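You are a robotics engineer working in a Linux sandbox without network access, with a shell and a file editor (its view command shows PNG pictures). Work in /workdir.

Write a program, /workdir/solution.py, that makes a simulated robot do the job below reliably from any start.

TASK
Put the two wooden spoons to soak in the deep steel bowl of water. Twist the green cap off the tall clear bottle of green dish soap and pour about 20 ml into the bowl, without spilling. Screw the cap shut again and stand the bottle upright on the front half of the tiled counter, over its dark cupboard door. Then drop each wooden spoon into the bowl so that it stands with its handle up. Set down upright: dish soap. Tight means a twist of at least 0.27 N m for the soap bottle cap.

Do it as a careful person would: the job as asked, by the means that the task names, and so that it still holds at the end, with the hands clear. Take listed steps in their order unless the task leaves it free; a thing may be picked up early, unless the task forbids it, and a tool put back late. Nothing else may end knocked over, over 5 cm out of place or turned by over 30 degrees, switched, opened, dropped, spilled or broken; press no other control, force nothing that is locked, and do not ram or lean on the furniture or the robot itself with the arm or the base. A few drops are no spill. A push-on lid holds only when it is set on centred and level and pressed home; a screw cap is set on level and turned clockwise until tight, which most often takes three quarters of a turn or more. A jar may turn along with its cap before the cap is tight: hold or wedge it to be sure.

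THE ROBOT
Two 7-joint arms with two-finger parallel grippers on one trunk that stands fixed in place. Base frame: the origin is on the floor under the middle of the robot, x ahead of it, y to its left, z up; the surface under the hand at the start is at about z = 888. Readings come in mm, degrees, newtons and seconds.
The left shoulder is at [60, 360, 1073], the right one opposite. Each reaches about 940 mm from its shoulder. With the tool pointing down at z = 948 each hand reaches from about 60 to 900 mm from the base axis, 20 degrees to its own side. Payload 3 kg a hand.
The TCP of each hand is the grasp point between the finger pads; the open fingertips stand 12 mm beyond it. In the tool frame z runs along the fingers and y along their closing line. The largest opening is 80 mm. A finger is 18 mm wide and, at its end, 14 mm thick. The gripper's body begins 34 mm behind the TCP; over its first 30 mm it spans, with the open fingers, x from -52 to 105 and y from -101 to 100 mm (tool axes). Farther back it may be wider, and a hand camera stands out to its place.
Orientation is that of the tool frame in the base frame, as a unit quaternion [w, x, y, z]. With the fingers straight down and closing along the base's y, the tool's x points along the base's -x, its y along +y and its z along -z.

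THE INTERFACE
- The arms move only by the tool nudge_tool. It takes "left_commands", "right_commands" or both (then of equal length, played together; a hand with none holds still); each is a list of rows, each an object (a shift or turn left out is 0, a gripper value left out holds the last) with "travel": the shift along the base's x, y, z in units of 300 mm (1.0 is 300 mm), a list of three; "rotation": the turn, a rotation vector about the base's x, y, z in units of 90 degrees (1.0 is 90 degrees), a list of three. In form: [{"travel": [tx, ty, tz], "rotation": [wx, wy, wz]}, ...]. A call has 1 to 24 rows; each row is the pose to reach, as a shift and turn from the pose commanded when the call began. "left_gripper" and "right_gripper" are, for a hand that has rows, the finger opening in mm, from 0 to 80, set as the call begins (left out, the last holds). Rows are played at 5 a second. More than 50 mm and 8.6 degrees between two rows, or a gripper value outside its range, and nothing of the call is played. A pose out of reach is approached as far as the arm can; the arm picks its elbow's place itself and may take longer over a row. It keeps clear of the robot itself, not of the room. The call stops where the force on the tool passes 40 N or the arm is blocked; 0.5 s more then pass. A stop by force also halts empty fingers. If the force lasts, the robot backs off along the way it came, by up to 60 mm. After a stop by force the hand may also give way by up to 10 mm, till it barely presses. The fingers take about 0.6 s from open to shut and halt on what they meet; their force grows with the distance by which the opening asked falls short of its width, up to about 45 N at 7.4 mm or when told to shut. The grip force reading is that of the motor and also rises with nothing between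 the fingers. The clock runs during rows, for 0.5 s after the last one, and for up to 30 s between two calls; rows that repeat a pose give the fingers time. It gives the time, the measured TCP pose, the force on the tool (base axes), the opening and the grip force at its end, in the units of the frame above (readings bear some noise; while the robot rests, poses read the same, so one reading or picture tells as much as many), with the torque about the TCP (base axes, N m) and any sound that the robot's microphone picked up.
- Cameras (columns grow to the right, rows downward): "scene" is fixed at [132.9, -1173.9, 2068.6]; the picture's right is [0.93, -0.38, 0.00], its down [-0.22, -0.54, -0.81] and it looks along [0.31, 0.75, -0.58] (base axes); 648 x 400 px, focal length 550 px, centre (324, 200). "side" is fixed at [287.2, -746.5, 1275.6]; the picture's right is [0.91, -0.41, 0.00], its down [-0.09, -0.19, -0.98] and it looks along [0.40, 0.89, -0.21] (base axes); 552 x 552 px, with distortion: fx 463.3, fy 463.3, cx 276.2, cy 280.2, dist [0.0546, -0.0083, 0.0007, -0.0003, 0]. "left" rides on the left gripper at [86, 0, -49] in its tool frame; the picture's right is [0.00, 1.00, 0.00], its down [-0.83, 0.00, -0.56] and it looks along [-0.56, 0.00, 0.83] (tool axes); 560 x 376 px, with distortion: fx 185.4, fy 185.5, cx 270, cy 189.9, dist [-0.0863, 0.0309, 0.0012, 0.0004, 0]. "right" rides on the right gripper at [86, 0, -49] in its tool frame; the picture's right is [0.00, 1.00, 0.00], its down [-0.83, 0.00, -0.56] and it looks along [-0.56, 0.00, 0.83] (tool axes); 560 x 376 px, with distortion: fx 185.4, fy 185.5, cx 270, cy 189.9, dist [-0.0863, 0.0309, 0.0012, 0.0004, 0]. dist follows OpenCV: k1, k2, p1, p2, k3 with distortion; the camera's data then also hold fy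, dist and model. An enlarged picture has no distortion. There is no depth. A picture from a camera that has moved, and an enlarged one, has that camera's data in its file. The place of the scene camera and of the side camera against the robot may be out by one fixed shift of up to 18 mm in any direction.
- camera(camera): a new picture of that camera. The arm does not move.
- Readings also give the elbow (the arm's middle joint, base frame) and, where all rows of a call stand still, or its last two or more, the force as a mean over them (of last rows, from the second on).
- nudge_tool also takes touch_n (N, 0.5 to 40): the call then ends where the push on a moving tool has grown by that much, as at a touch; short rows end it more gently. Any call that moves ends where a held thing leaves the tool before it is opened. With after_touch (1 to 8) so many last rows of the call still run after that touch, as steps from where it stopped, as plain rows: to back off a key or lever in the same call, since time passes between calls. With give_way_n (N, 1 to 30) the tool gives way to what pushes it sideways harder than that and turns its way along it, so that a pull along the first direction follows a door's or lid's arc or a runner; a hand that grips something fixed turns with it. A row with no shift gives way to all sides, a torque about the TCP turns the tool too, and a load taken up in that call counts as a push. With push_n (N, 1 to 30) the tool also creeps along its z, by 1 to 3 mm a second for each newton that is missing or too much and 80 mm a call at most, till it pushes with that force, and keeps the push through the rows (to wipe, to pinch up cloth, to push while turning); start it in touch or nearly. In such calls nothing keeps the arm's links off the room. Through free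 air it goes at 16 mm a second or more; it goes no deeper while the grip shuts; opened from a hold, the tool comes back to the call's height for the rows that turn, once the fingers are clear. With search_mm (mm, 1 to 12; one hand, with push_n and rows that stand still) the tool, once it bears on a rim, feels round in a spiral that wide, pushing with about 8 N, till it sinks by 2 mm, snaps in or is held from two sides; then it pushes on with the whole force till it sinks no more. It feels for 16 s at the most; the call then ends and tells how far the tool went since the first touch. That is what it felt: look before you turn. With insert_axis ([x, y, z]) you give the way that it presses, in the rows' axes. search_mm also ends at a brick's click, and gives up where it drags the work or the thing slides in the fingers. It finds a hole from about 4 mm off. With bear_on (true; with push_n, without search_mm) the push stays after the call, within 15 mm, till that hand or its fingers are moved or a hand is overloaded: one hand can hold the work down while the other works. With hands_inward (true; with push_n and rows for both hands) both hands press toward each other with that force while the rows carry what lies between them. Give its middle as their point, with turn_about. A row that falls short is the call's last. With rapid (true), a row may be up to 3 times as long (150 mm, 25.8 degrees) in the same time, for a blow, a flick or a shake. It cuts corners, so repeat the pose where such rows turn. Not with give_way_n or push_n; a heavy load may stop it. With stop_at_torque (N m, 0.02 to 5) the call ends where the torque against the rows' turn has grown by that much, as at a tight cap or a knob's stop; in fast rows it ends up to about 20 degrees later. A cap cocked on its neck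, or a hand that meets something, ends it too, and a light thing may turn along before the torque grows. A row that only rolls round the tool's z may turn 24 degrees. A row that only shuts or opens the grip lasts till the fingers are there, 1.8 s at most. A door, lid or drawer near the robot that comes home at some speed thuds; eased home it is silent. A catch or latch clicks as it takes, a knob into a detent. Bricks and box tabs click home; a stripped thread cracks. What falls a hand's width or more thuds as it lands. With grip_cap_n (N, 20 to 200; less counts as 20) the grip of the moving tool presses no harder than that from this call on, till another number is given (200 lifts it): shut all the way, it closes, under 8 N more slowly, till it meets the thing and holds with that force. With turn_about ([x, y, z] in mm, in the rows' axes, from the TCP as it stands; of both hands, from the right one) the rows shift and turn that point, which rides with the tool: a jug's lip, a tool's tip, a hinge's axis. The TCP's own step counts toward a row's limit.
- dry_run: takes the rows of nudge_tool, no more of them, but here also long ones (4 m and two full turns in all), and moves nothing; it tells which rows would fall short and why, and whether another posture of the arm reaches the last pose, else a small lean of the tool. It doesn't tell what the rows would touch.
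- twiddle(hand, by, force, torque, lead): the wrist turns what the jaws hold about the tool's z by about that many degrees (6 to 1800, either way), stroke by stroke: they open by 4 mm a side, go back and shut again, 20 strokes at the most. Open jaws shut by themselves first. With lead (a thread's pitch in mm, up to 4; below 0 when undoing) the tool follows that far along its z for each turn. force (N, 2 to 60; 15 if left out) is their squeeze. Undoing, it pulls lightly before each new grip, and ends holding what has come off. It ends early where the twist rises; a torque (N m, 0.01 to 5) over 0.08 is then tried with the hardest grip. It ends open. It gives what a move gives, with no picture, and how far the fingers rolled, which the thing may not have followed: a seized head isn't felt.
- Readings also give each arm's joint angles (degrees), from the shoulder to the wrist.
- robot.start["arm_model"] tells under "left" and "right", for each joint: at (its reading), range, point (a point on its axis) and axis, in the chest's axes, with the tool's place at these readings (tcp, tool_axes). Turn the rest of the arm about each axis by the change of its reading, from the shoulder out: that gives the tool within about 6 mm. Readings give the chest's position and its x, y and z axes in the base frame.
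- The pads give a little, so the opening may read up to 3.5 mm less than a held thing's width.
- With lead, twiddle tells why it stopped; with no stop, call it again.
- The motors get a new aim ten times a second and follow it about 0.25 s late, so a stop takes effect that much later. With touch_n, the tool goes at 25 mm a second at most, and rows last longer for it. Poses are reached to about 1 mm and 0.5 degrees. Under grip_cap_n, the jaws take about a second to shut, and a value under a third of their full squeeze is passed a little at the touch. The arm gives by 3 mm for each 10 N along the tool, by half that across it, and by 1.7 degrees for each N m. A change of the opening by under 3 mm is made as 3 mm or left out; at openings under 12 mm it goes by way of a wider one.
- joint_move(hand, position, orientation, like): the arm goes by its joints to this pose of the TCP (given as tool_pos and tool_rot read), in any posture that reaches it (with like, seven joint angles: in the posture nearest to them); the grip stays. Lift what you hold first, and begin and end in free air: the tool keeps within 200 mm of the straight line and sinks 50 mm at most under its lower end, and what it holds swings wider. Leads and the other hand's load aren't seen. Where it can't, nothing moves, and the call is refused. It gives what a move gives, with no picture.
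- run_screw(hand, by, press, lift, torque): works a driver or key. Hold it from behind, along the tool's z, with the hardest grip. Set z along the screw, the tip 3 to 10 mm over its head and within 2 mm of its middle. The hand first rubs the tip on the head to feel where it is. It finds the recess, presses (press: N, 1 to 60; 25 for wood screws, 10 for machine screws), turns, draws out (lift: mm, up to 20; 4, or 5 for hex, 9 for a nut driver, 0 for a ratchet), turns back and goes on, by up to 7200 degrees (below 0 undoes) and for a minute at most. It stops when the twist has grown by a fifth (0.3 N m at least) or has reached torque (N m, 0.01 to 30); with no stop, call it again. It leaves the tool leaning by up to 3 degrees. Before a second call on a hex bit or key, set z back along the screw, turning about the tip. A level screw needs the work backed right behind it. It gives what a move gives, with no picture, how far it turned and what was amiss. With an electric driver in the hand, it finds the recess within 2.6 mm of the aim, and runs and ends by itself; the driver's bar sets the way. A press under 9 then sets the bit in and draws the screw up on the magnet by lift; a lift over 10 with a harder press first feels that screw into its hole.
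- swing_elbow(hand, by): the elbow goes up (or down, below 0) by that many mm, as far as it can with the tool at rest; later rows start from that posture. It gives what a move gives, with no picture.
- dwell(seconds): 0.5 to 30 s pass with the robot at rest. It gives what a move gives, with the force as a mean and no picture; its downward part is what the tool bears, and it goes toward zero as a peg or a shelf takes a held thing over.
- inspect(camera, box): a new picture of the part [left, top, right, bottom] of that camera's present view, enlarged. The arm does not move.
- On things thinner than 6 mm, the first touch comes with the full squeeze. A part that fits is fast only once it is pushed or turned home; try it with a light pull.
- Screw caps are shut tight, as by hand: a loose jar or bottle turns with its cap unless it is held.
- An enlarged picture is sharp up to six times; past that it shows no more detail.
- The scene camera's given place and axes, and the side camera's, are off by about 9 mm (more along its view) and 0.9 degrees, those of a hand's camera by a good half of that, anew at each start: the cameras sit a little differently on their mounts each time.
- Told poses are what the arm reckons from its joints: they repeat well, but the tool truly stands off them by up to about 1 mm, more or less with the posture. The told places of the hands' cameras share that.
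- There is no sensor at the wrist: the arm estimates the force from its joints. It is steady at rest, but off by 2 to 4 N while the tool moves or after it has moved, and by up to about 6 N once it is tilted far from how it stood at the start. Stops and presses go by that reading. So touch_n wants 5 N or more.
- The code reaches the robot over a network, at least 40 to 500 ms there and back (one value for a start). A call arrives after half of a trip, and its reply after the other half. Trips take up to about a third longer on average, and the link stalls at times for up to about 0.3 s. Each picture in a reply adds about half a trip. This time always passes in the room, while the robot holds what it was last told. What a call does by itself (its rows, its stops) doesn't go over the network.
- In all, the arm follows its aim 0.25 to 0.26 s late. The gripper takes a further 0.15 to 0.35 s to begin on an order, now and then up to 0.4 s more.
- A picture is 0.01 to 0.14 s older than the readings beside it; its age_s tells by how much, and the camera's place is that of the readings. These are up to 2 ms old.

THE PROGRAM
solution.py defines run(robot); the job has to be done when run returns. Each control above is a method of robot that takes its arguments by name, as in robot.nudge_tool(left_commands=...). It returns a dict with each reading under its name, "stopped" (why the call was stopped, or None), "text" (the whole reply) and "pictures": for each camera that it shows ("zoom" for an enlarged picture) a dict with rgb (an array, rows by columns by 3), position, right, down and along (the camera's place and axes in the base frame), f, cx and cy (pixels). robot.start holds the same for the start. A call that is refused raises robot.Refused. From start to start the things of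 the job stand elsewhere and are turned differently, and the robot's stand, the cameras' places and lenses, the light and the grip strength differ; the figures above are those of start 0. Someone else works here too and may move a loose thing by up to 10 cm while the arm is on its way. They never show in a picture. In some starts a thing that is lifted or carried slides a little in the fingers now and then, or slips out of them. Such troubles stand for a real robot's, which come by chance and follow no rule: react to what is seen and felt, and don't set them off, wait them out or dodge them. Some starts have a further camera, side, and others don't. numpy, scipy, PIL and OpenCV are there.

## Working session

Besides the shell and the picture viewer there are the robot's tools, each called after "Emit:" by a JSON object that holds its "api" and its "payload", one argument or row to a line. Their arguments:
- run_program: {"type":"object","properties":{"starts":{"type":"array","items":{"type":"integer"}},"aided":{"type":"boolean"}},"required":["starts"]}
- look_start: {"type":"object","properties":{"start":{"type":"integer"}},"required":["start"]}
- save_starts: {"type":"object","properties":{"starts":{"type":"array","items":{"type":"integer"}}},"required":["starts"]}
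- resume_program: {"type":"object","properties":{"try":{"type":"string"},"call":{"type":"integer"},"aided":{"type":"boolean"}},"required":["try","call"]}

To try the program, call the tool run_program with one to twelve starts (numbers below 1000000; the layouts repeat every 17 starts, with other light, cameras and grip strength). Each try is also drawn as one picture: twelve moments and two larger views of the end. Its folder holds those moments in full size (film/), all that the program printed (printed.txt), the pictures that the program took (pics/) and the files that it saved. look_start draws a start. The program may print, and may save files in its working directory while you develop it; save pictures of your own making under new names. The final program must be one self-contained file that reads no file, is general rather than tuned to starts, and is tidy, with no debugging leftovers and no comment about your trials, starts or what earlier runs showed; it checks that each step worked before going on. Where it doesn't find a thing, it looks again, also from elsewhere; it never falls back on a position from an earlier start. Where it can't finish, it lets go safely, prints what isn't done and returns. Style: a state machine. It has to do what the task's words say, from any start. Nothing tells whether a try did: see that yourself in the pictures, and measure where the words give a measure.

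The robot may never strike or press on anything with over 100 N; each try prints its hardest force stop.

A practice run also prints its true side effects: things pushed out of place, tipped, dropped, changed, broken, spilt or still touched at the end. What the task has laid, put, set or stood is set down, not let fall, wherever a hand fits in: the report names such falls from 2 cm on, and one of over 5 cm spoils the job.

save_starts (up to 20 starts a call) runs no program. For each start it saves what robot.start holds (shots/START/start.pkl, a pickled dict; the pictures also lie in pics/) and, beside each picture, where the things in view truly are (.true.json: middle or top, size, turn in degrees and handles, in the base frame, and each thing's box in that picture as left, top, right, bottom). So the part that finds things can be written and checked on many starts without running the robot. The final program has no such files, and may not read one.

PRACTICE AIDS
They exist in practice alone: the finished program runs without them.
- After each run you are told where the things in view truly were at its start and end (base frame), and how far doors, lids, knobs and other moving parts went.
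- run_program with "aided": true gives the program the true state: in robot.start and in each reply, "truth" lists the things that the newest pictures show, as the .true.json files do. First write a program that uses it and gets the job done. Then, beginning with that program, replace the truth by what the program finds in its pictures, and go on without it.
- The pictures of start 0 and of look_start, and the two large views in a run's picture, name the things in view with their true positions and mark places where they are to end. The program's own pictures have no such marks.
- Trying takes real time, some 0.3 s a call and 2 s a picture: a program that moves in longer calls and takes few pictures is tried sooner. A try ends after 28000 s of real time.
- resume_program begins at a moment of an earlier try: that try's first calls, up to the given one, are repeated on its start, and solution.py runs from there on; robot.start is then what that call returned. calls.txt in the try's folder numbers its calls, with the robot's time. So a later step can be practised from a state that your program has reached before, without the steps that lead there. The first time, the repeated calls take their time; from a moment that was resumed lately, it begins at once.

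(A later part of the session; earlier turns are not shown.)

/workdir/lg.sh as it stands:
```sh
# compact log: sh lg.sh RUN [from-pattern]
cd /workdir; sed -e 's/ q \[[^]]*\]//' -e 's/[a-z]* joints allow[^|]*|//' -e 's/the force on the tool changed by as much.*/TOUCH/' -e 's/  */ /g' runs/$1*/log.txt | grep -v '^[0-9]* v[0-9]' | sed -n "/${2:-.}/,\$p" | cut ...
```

```bash
cd /workdir && for s in 5 6 7 10 11 12 15 16; do echo == $s; grep -E 'find_soap|=====.*(pour|bring)|label' runs/030_start$s/log.txt | cut -c1-90 | tr '\n' ';' | sed 's/  */ /g'; echo; done
```

```text
== 5
55 v055_r_label_view; find_soap (59.06, 0.15) 0.0s; find_soap (60.08, 0.17) 0.0s; find_soap (60.85, 0.20) 0.1s;===== pour 67;72 v072_r_label_view; label ([-0.4 -0.2 -0.3], 0.09, 0.83) 0.2s;===== bring_back 73;76 v076_r_label_view; label ([-0.6 0.1 -0.7], 0.04, 0.98) 0.3s;78 v078_r_label_view; label ([-0. 0.2 -0.6], -0.02, 0.98) 0.2s; find_soap (39.86, 0.23) 0.0s;
== 6
57 v057_r_label_view; find_soap (59.29, 0.21) 0.1s; find_soap (59.02, 0.22) 0.1s; find_soap (59.88, 0.18) 0.0s;===== pour 69;74 v074_r_label_view; label ([-2.2 0.2 0.6], -2.55, 0.82) 1.7s;76 v076_r_label_view; label ([-2.5 0.3 0.8], -2.54, 0.85) 0.2s;===== bring_back 77;80 v080_r_label_view; label ([-4.1 -0.1 3.7], 0.08, 0.88) 2.6s;82 v082_r_label_view; label ([-4.6 0. 3.7], 0.17, 0.88) 0.3s;84 v084_r_label_view; label ([-4. 0. 4.], 0.12, 0.89) 0.4s;88 v088_r_label_view; label ([-0.9 0. 0.5], 0.33, 0.93) 0.3s; find_soap (37.83, 0.30) 0.0s;
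== 7
55 v055_r_label_view; find_soap (60.01, 0.15) 0.0s; find_soap (59.87, 0.16) 0.0s; find_soap (59.96, 0.17) 0.1s;===== pour 67;72 v072_r_label_view; label ([ 0.7 0.5 -0.1], -0.10, 0.85) 0.3s;===== bring_back 73;76 v076_r_label_view; label ([0.2 0.2 0.1], -0.26, 0.97) 0.2s;78 v078_r_label_view; label ([ 0.2 0.1 -0.1], -0.10, 0.97) 0.1s; find_soap (38.72, 0.21) 0.0s;
== 10
55 v055_r_label_view; find_soap (59.89, 0.15) 0.1s; find_soap (60.00, 0.18) 0.0s; find_soap (60.68, 0.23) 0.0s;===== pour 67;72 v072_r_label_view; label ([ 0.4 -0.3 -0.5], 0.03, 0.90) 0.1s;===== bring_back 73;76 v076_r_label_view; label ([-0.4 0. -0.3], 0.16, 0.98) 0.2s;78 v078_r_label_view; label ([-0.1 -0.2 -0.2], 0.10, 0.98) 0.1s; find_soap (38.64, 0.22) 0.0s;
== 11
57 v057_r_label_view; find_soap (59.49, 0.16) 0.1s; find_soap (59.22, 0.20) 0.0s; find_soap (59.49, 0.20) 0.0s;===== pour 69;74 v074_r_label_view; label ([ 0.2 0.3 -0.4], 0.11, 0.77) 0.2s;===== bring_back 75;78 v078_r_label_view; label ([-2.6 0.2 3.1], 6.54, 0.81) 2.7s;80 v080_r_label_view; label ([-2.3 -0. 3.2], 6.37, 0.78) 0.2s;82 v082_r_label_view; label ([-2.3 0.4 3.1], 6.53, 0.80) 0.1s;86 v086_r_label_view; label ([-2.8 -0.3 -1. ], 0.16, 0.68) 2.8s; find_soap (31.22, 0.24) 0.0s; find_soap (31.19, 0.30) 0.0s; find_soap (31.04, 0.35) 0.0s;
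== 12
58 v058_r_label_view; find_soap (60.33, 0.13) 0.0s; find_soap (60.42, 0.14) 0.0s; find_soap (60.75, 0.17) 0.0s;===== pour 70;75 v075_r_label_view; label ([ 0.2 -0.1 -0.4], -0.02, 0.92) 0.2s;===== bring_back 76;79 v079_r_label_view; label ([ 0. 0.4 -0.1], 0.05, 0.99) 0.2s;81 v081_r_label_view; label ([0.3 0. 0.1], 0.02, 0.99) 0.2s; find_soap (39.07, 0.20) 0.0s;
== 15
55 v055_r_label_view; find_soap (58.95, 0.17) 0.0s; find_soap (59.32, 0.18) 0.0s; find_soap (58.79, 0.19) 0.0s;===== pour 67;72 v072_r_label_view; label ([-17.6 0.1 2.3], -2.22, 0.49) 4.2s;74 v074_r_label_view; label ([-18.6 0.1 2.6], -2.28, 0.50) 2.4s;===== bring_back 75;78 v078_r_label_view; label ([-15.8 -0.1 2.8], -0.08, 0.70) 2.7s;80 v080_r_label_view; label ([-15.8 0. 3.1], -0.02, 0.67) 0.2s;82 v082_r_label_view; label ([-15.9 0.5 3. ], -0.04, 0.70) 0.1s;86 v086_r_label_view; label ([0. 0. 0.], 0.00, 0.21) 13.0s; find_soap (34.64, 0.26) 0.1s; find_soap (34.19, 0.29) 0.0s; find_soap (33.98, 0.31) 0.0s;
== 16
55 v055_r_label_view; find_soap (59.75, 0.16) 0.0s; find_soap (61.05, 0.19) 0.0s; find_soap (61.06, 0.19) 0.0s;===== pour 67;72 v072_r_label_view; label ([-3.2 0.4 2. ], -1.74, 0.78) 2.8s;74 v074_r_label_view; label ([-3. 0.4 1.3], -1.75, 0.79) 2.3s;===== bring_back 75;78 v078_r_label_view; label ([-2.9 0.3 1.4], -1.87, 0.89) 0.1s;80 v080_r_label_view; label ([-2.6 0.1 1.5], -1.94, 0.90) 0.1s;84 v084_r_label_view; label ([-0.7 0.3 0.6], 0.21, 0.91) 0.5s; find_soap (40.06, 0.22) 0.0s;
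```

```bash
cd /workdir && sh lg.sh 030_start5 '^197 ' 200 | head -24; echo; sh lg.sh 030_start16 'choose_spoon' 200 | grep -v find_ | tail -32; ls runs/030_start5/film | tail -5
```

```text
197 t426 nudge r [ 848.1 -209.4 1192.2 141.8 -66.1] F [-2.7 -0.1 0.2] w 10.9 
 truth ('spoon', ([827, -192, 1116], 142, 66))
198 t432 nudge r {'touch_n': 8} [ 848.2 -209. 1068.2 141.8 -66.1] F [-0.6 1.8 1.8] w 10.9 
 truth ('spoon', ([827, -191, 992], 142, 66))
199 t434 nudge r {'touch_n': 5} [ 847.8 -208.5 1037.4 141.7 -65.9] F [-2.5 -0.6 -0.7] w 10.9 
 truth ('spoon', ([826, -191, 962], 143, 66))
200 t436 nudge r {'right_gripper': 16.9} [ 847.8 -208.5 1037.6 141.8 -66. ] F [-2.2 -0.5 -0.1] w 16.8 
 truth ('r bowl', ([786, -188, 835], -88, 8)) ('spoon', ([842, -175, 883], 168, 53)) ('spoon', ([829, -210, 884], 144, 57))
201 t438 nudge r {'right_gripper': 50.0} [ 847.8 -208.6 1037.6 141.8 -66. ] F [-2.2 -0.4 -0.2] w 49.9 
202 t440 nudge r [ 797.7 -169.6 1065.5 142. -66.2] F [-0.3 -0.6 -0.1] w 49.9 
===== survey 202
203 t444 nudge r [ 487.9 -194.6 1229.9 7. -3.2] F [-1.2 -1.1 -0.6] w 49.9 
204 t447 nudge r [ 621.9 -197.9 1237.8 0.5 -0.1] F [-2.1 -2.1 -0.8] w 49.9 
205 t448 swing r {'by': 300} [ 621.9 -197.8 1237.7 0.5 0. ] F [-2.2 -1.8 -1. ] w 49.9 
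206 t451 nudge l [ 622.3 112.7 1237.6 360. 0.3] F [-1.2 2.8 -0.4] w 39.8 
 find_foot [650.6 234.7 888. ] 0.1s
 find_bowl (Bowl[ 782.1 -179.5 911.9][ 8.1 -3.6], 0.84) 0.3s
 find_standing (Spoon[ 855.9 -171. 891.3] az 162 p 55 m 0.99, Spoon[ 844.1 -208.9 882.4] az 137 p 49 m 0.90) 0.6s
===== park_hands 209
210 t457 nudge r [ 330.4 -450.3 1300.4 -0.1 0. ] F [-2.5 -1.4 -1.1] w 49.9 
211 t460 nudge l [ 329.9 400.1 1300. 360.1 -0.1] F [ 0.1 0.7 -1. ] w 39.8 
PRINT Done, with 20 ml of soap.

147 t317 nudge l [ 329.6 400. 1299.2 -0. -0.3] F [-0.5 -0.3 0.5] w 69.6 
148 t320 nudge r [ 329.9 -450.4 1299.6 0.2 -0.1] F [ 0.4 -0.5 -0.5] w 50.3 
 plan_spoons state=soak_spoon hand=left spoon=Spoon[715.3 180.4 894. ] az 96 p -0 m 0.71 merit=0.62 back=230 flip=-1 rake=0 side=15 gap=50 1.7s
===== soak_spoon 148
149 t326 nudge l {'left_gripper': 45.0} [ 723.7 101.2 1010.8 -83.8 0.3] F [ 0.1 -2.3 -0.1] w 44.5 
 truth ('bottle', ([1008, 278, 1008], 170, 0))
151 t329 nudge l [727.2 101.2 927.4 -82.1 -0.2] F [-0.3 -1. -1.1] w 44.5 
153 t332 nudge l {'touch_n': 8} [727.2 100.9 901.7 -82.1 -0.2] F [-1.2 -1.2 -1.3] w 44.5 
154 t334 nudge l {'left_gripper': 0.0} [727.1 100.6 901.8 -82.1 0.1] F [-0.3 -2.2 -0.4] w 11.1 
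 truth ('spoon', ([717, 181, 896], 98, 2))
155 t336 nudge l [726.6 101.6 961.1 -81.6 -0.1] F [-0.3 -0.7 -0.9] w 11.1 
 truth ('spoon', ([716, 181, 956], 98, 2))
156 t342 nudge l [ 792.4 -147.8 1191.6 -13. 66.5] F [0. 0.3 0. ] w 11.1 
 truth ('spoon', ([767, -140, 1116], 166, 67))
157 t343 nudge l [ 796.9 -166.5 1199.1 -8.2 71.4] F [ 1.6 0.1 -1. ] w 11.1 
 truth ('spoon', ([777, -163, 1122], 173, 71))
158 t350 nudge l {'touch_n': 8} [ 796.4 -167.1 1075.6 -8. 71.4] F [ 1.6 1. -0.7] w 11.1 
 truth ('spoon', ([777, -163, 998], 171, 71))
159 t352 nudge l {'touch_n': 5} [ 796.1 -166.5 1045.3 -8.1 71.1] F [-0.6 -0.1 -0.4] w 11.1 
 truth ('spoon', ([771, -162, 970], 172, 67))
160 t354 nudge l {'left_gripper': 17.1} [ 796.4 -166.6 1044.5 -8. 71.2] F [ 1.7 -0.5 -1.4] w 17.1 
 truth ('spoon', ([748, -163, 917], 175, 68))
161 t356 nudge l {'left_gripper': 50.0} [ 796.4 -166.6 1044.5 -8. 71.2] F [ 1.5 -0.5 -1.3] w 50.0 
162 t358 nudge l [ 730.5 -157.3 1067.5 -8.1 71.2] F [ 2.4 -0.5 -0.9] w 50.0 
===== survey 162
163 t361 nudge l [ 572.9 117. 1237.6 -0.2 -0.1] F [ 1. -1.3 1.6] w 50.0 
164 t362 swing l {'by': 300} [ 573. 116.9 1237.5 -0.1 -0.1] F [ 1.3 -1. 1.5] w 50.0 
165 t365 nudge r [ 573.9 -193. 1237.8 0. 0.2] F [-1.1 -0.4 1.1] w 50.3 
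===== park_hands 168
169 t371 nudge l [ 329.7 399.8 1300.2 0. 0.1] F [ 0.2 -0.9 -0.1] w 50.0 
170 t375 nudge r [ 329.3 -450.2 1300.2 -0.3 0.1] F [-0.1 -0.8 1. ] w 50.3 
PRINT Done, with 21 ml of soap.
07_210s.png
08_260s.png
09_311s.png
10_396s.png
11_460s.png
```

```bash
cd /workdir && sh lg.sh 030_start15 'hold_bottle' 200 | head -120
```

```text
===== hold_bottle 41
42 t60 nudge r {'right_gripper': 80.0} [ 619.9 79.4 1118.3 -102.7 -50. ] F [ 1.6 -0.8 0.1] w 80.0 
43 t63 nudge r [ 650.7 219.6 988.3 -102.4 -90.1] F [ 2.9 -0.6 0.6] w 80.0 
 truth ('bottle', ([1056, 328, 1008], 170, 0))
 find_cap ([669. 303.8 888. ], 0.93) 0.0s
45 t65 nudge r [ 667.2 296.3 987.4 -102.4 -90. ] F [ 3.2 -0.5 -0.9] w 80.0 
 find_cap ([669. 303.5 888. ], 0.94) 0.0s
47 t67 nudge r {'right_gripper': 0.0} [ 667.4 296.1 987.7 -102.4 -90. ] F [ 3.1 -0.3 -0.9] w 39.1 
 truth ('bottle', ([668, 302, 1019], 77, 0)) ('le cap', ([668, 302, 1148], 77, 0))
===== open_bottle 47
48 t69 nudge l [ 669.3 303.2 1224.8 -44.6 -0.1] F [0.8 1.3 1.3] w 70.1 
 find_cap ([667.7 303.8 888. ], 0.94) 0.0s
50 t70 nudge l {'left_gripper': 70.0} [ 667.7 304.6 1179.7 -44.7 0.2] F [1.3 1.1 1.5] w 70.1 
51 t73 nudge l {'touch_n': 8} [ 667.6 303.7 1150.1 -44.7 0.2] F [1.5 0.8 0.2] w 70.1 
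 find_cap ([666. 305.5 888. ], 0.57) 0.0s
53 t75 nudge l {'left_gripper': 0.0} [ 667.5 303.6 1150.3 -44.7 0.2] F [1.4 0.9 0.3] w 30.9 
54 t98 twidd l {'by': -720, 'force': 45, 'torque': 1.0, 'lead': -3.3} [ 669.5 302.4 1158.3 95.1 -0.2] F [ 1. -0.6 -1. ] w 30.9 fingers rolled: -320.0 | strokes: 3 | stopped: it has come off its thread
 truth ('le cap', ([669, 303, 1156], 37, 0))
 truth ('le cap', ([669, 303, 1156], 37, 1))
56 t100 nudge l {'touch_n': 9} [ 668.9 302.5 1178.6 95.1 -0.2] F [ 0.9 1. -2.2] w 30.9 
 truth ('le cap', ([669, 303, 1176], 37, 1))
57 t105 nudge l [ 520.7 365.3 1101.2 -22.1 15.3] F [ 2.3 0.3 -1.2] w 30.9 
 truth ('le cap', ([521, 364, 1099], -82, 15))
58 t106 nudge l [ 520.6 364.8 1041.2 -22.6 26.2] F [0.7 0. 1.1] w 30.9 
 truth ('le cap', ([521, 364, 1039], -84, 26))
===== gauge_soap 58
59 t107 nudge l [ 520.3 364.7 1042.1 -22.6 26.1] F [ 1.3 -0.7 -0.1] w 30.9 
 truth ('le cap', ([521, 364, 1040], -84, 26))
60 t109 dwell r {'seconds': 1.5} [ 667.5 296. 987.8 -102.5 -90.1] F [ 2.8 -0.7 0. ] w 39.1 
 find_soap (58.95, 0.17) 0.0s
62 t111 nudge l [ 520.1 365.5 1062.1 -22.3 25.8] F [ 0.5 -0.4 1.3] w 30.7 
 truth ('le cap', ([521, 364, 1060], -80, 26))
63 t113 dwell r {'seconds': 1.5} [ 667.4 296.1 987.8 -102.4 -90.1] F [ 3. -0.6 0.5] w 39.1 
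 find_soap (59.32, 0.18) 0.0s
65 t114 nudge l [ 520.8 365. 1081.5 -22.3 26. ] F [0.9 1.4 1.3] w 30.7 
 truth ('le cap', ([522, 364, 1079], -80, 26))
66 t116 dwell r {'seconds': 1.5} [ 667.4 296.1 987.8 -102.5 -90.1] F [ 2.8 -0.5 0.5] w 39.1 
 find_soap (58.79, 0.19) 0.0s
===== pour 67
68 t121 nudge r [ 675.5 -195.4 1061.1 -80.2 -48.7] F [ 1.7 1.4 -1.6] w 39.7 
 truth ('bottle', ([672, -179, 1069], 100, 40))
69 t123 nudge r [ 672.6 -246.5 1054.3 -79.8 -39.7] F [ 1.9 -0.3 -2.2] w 39.7 
 truth ('bottle', ([669, -229, 1060], 101, 49))
 find_bowl (Bowl[ 785.2 -130.3 910.6][ 8.2 -3. ], 0.67) 0.4s
71 t125 nudge r [ 801.3 -303.2 1005.2 -79.9 -10.1] F [ 0. -0.1 -1.1] w 39.7 
 truth ('bottle', ([798, -285, 1001], 100, 78))
 label ([-17.6 0.1 2.3], -2.22, 0.49) 4.2s
73 t131 nudge r [ 799.2 -285.4 1009.2 -80. -7.7] F [ 0.9 -0.9 -1.8] w 39.7 
 truth ('bottle', ([796, -268, 1004], 100, 80))
 label ([-18.6 0.1 2.6], -2.28, 0.50) 2.4s
75 t138 nudge r [ 798.2 -284.8 1009.9 -80. -7.8] F [ 0.5 0.2 -0.8] w 38.9 
 truth ('bottle', ([794, -263, 1005], 100, 82)) ('r bowl', ([787, -137, 835], -90, 8)) ('le cap', ([522, 363, 1079], -80, 26))
===== bring_back 75
76 t143 nudge r [ 671. 205.2 1065.6 -97. -82.6] F [ 3.2 -0.2 -1.9] w 38.9 
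 truth ('bottle', ([672, 216, 1085], 83, 7)) ('bottle', ([1056, 328, 1008], 170, 0)) ('r bowl', ([786, -137, 835], -89, 8)) ('le cap', ([522, 364, 1079], -80, 26))
77 t144 nudge r [ 667.9 294.3 1032.2 -102.1 -87.7] F [ 3.6 -0.1 1. ] w 38.9 
 truth ('bottle', ([669, 303, 1053], 78, 2)) ('r bowl', ([786, -138, 835], -89, 8))
 label ([-15.8 -0.1 2.8], -0.08, 0.70) 2.7s
79 t148 nudge r [ 666.8 292. 1028.9 -102.9 -90. ] F [2.4 0.2 1.2] w 38.9 
 truth ('bottle', ([668, 300, 1050], 77, 1)) ('r bowl', ([786, -138, 835], -88, 9))
 label ([-15.8 0. 3.1], -0.02, 0.67) 0.2s
81 t151 nudge r {'touch_n': 6} [ 666.6 293. 1002.6 -102.3 -90.1] F [ 3.4 -0.5 0.8] w 38.9 
 truth ('bottle', ([668, 301, 1024], 77, 1)) ('r bowl', ([785, -138, 835], -88, 9))
 truth ('bottle', ([668, 301, 1023], 77, 1))
 label ([-15.9 0.5 3. ], -0.04, 0.70) 0.1s
83 t153 nudge r {'right_gripper': 50.0} [ 666.5 293. 1002.7 -102.3 -90. ] F [ 3.5 -0.7 1.7] w 50.0 
 truth ('bottle', ([670, 295, 1020], 88, 2))
84 t155 nudge r [ 667.8 296. 988.2 -102.3 -90. ] F [ 3. -0.2 2.4] w 50.0 
 truth ('bottle', ([671, 296, 1019], 87, 0))
85 t157 nudge r {'right_gripper': 0.0} [ 667.7 295.9 988.4 -102.5 -90.1] F [ 3.4 -0.2 2. ] w 39.9 
 truth ('bottle', ([667, 297, 1019], 86, 0))
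 label ([0. 0. 0.], 0.00, 0.21) 13.0s
===== gauge_soap 86
87 t171 nudge l [ 519.7 364.6 1041.6 -22.8 26.2] F [-1.4 0. -0.6] w 30.7 
 truth ('le cap', ([521, 363, 1040], -80, 26))
88 t173 dwell r {'seconds': 1.5} [ 667.6 295.9 988.4 -102.6 -90. ] F [3.1 0. 1.3] w 39.9 
 truth ('le cap', ([521, 364, 1040], -80, 26))
 find_soap (34.64, 0.26) 0.1s
90 t175 nudge l [ 520.1 364.3 1061.7 -22.4 26. ] F [-0.1 0.5 -0.5] w 30.7 
 truth ('le cap', ([521, 363, 1060], -80, 26))
91 t177 dwell r {'seconds': 1.5} [ 667.7 295.8 988.4 -102.6 -90. ] F [3.4 0.1 1.4] w 39.9 
 find_soap (34.19, 0.29) 0.0s
93 t178 nudge l [ 520.4 365.3 1081.9 -22.3 25.8] F [ 0.5 2.9 -0.3] w 30.7 
 truth ('le cap', ([521, 364, 1080], -79, 26))
94 t180 dwell r {'seconds': 1.5} [ 667.6 296. 988.4 -102.6 -90. ] F [ 4. -0.2 0.6] w 39.9 
 find_soap (33.98, 0.31) 0.0s
===== close_bottle 95
96 t186 nudge l [ 669.5 303.6 1209.3 94.6 0.2] F [0.3 1. 1.4] w 30.7 
 truth ('le cap', ([669, 304, 1207], 40, 0))
97 t187 nudge l [ 670.3 302.9 1170.3 95.7 -0.2] F [ 1.7 -0.6 0. ] w 30.7 
 truth ('le cap', ([670, 303, 1168], 41, 0))
98 t189 nudge l {'touch_n': 6} [ 669.9 301.8 1160.9 95.3 0.3] F [-1.3 1.3 -1. ] w 30.7 stopped in row 5 (left hand): TOUCH
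 truth ('le cap', ([669, 302, 1159], 41, 1))
99 t190 nudge l [ 670. 301.8 1169. 95.2 0.4] F [ 1.6 0.2 -1. ] w 30.7 
 truth ('le cap', ([669, 302, 1167], 41, 1))
100 t191 nudge l [ 673.4 302.5 1169.9 95.2 -0.3] F [ 1.5 0.3 -0.8] w 30.7 
 truth ('le cap', ([673, 303, 1168], 41, 0))
101 t193 nudge l {'touch_n': 6} [ 673.3 302.5 1160.4 95.2 -0.3] F [ 0.6 -1. 2.2] w 30.7 stopped in row 5 (left hand): TOUCH
 truth ('le cap', ([673, 303, 1158], 42, 1))
102 t194 nudge l [ 673.1 302.6 1169.1 95.2 -0.3] F [ 1.8 -0.4 -1.5] w 30.7 
 truth ('le cap', ([673, 303, 1167], 42, 1))
103 t195 nudge l [ 671.9 305.2 1170.1 95.2 0.3] F [ 0.8 -1.6 0.4] w 30.7 
 truth ('le cap', ([671, 305, 1168], 42, 1))
104 t197 nudge l {'touch_n': 6} [ 671.7 305. 1160.4 94.6 0.4] F [-0.1 0.7 2.1] w 30.7 stopped in row 5 (left hand): TOUCH
 truth ('le cap', ([671, 305, 1158], 41, 1))
105 t198 nudge l [ 671.3 304.7 1169.1 94.6 0.4] F [-0.2 0.6 -0.2] w 30.7 
 truth ('le cap', ([671, 305, 1167], 41, 1))
106 t199 nudge l [ 668.3 305.5 1169.7 95.2 -0.3] F [1.3 0.8 0. ] w 30.7 
 truth ('le cap', ([668, 306, 1168], 42, 1))
107 t201 nudge l {'touch_n': 6} [ 668.9 305.5 1160.3 95.2 -0.3] F [1.1 0.7 1.7] w 30.7 stopped in row 5 (left hand): TOUCH
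 truth ('le cap', ([668, 306, 1158], 42, 1))
108 t202 nudge l [ 668.4 305.5 1168.5 95.2 -0.3] F [ 1.6 0.2 -0.6] w 30.7 
 truth ('le cap', ([668, 306, 1167], 42, 1))
109 t203 nudge l [ 666.8 302.3 1169.7 95.2 0.2] F [ 1.1 0. -2.1] w 30.7 
 truth ('le cap', ([666, 302, 1168], 42, 1))
110 t205 nudge l {'touch_n': 6} [ 667.3 302.4 1160.3 95.2 0.2] F [1.4 0.4 1.5] w 30.7 stopped in row 5 (left hand): TOUCH
 truth ('le cap', ([667, 302, 1158], 42, 1))
111 t206 nudge l [ 666.6 302.5 1169.2 95.2 0.2] F [ 1.6 -0.3 1. ] w 30.7 
 truth ('le cap', ([666, 303, 1167], 42, 1))
112 t207 nudge l [ 668.6 299.4 1169.2 95.2 0.2] F [ 1. 1.4 -1.4] w 30.7 
```

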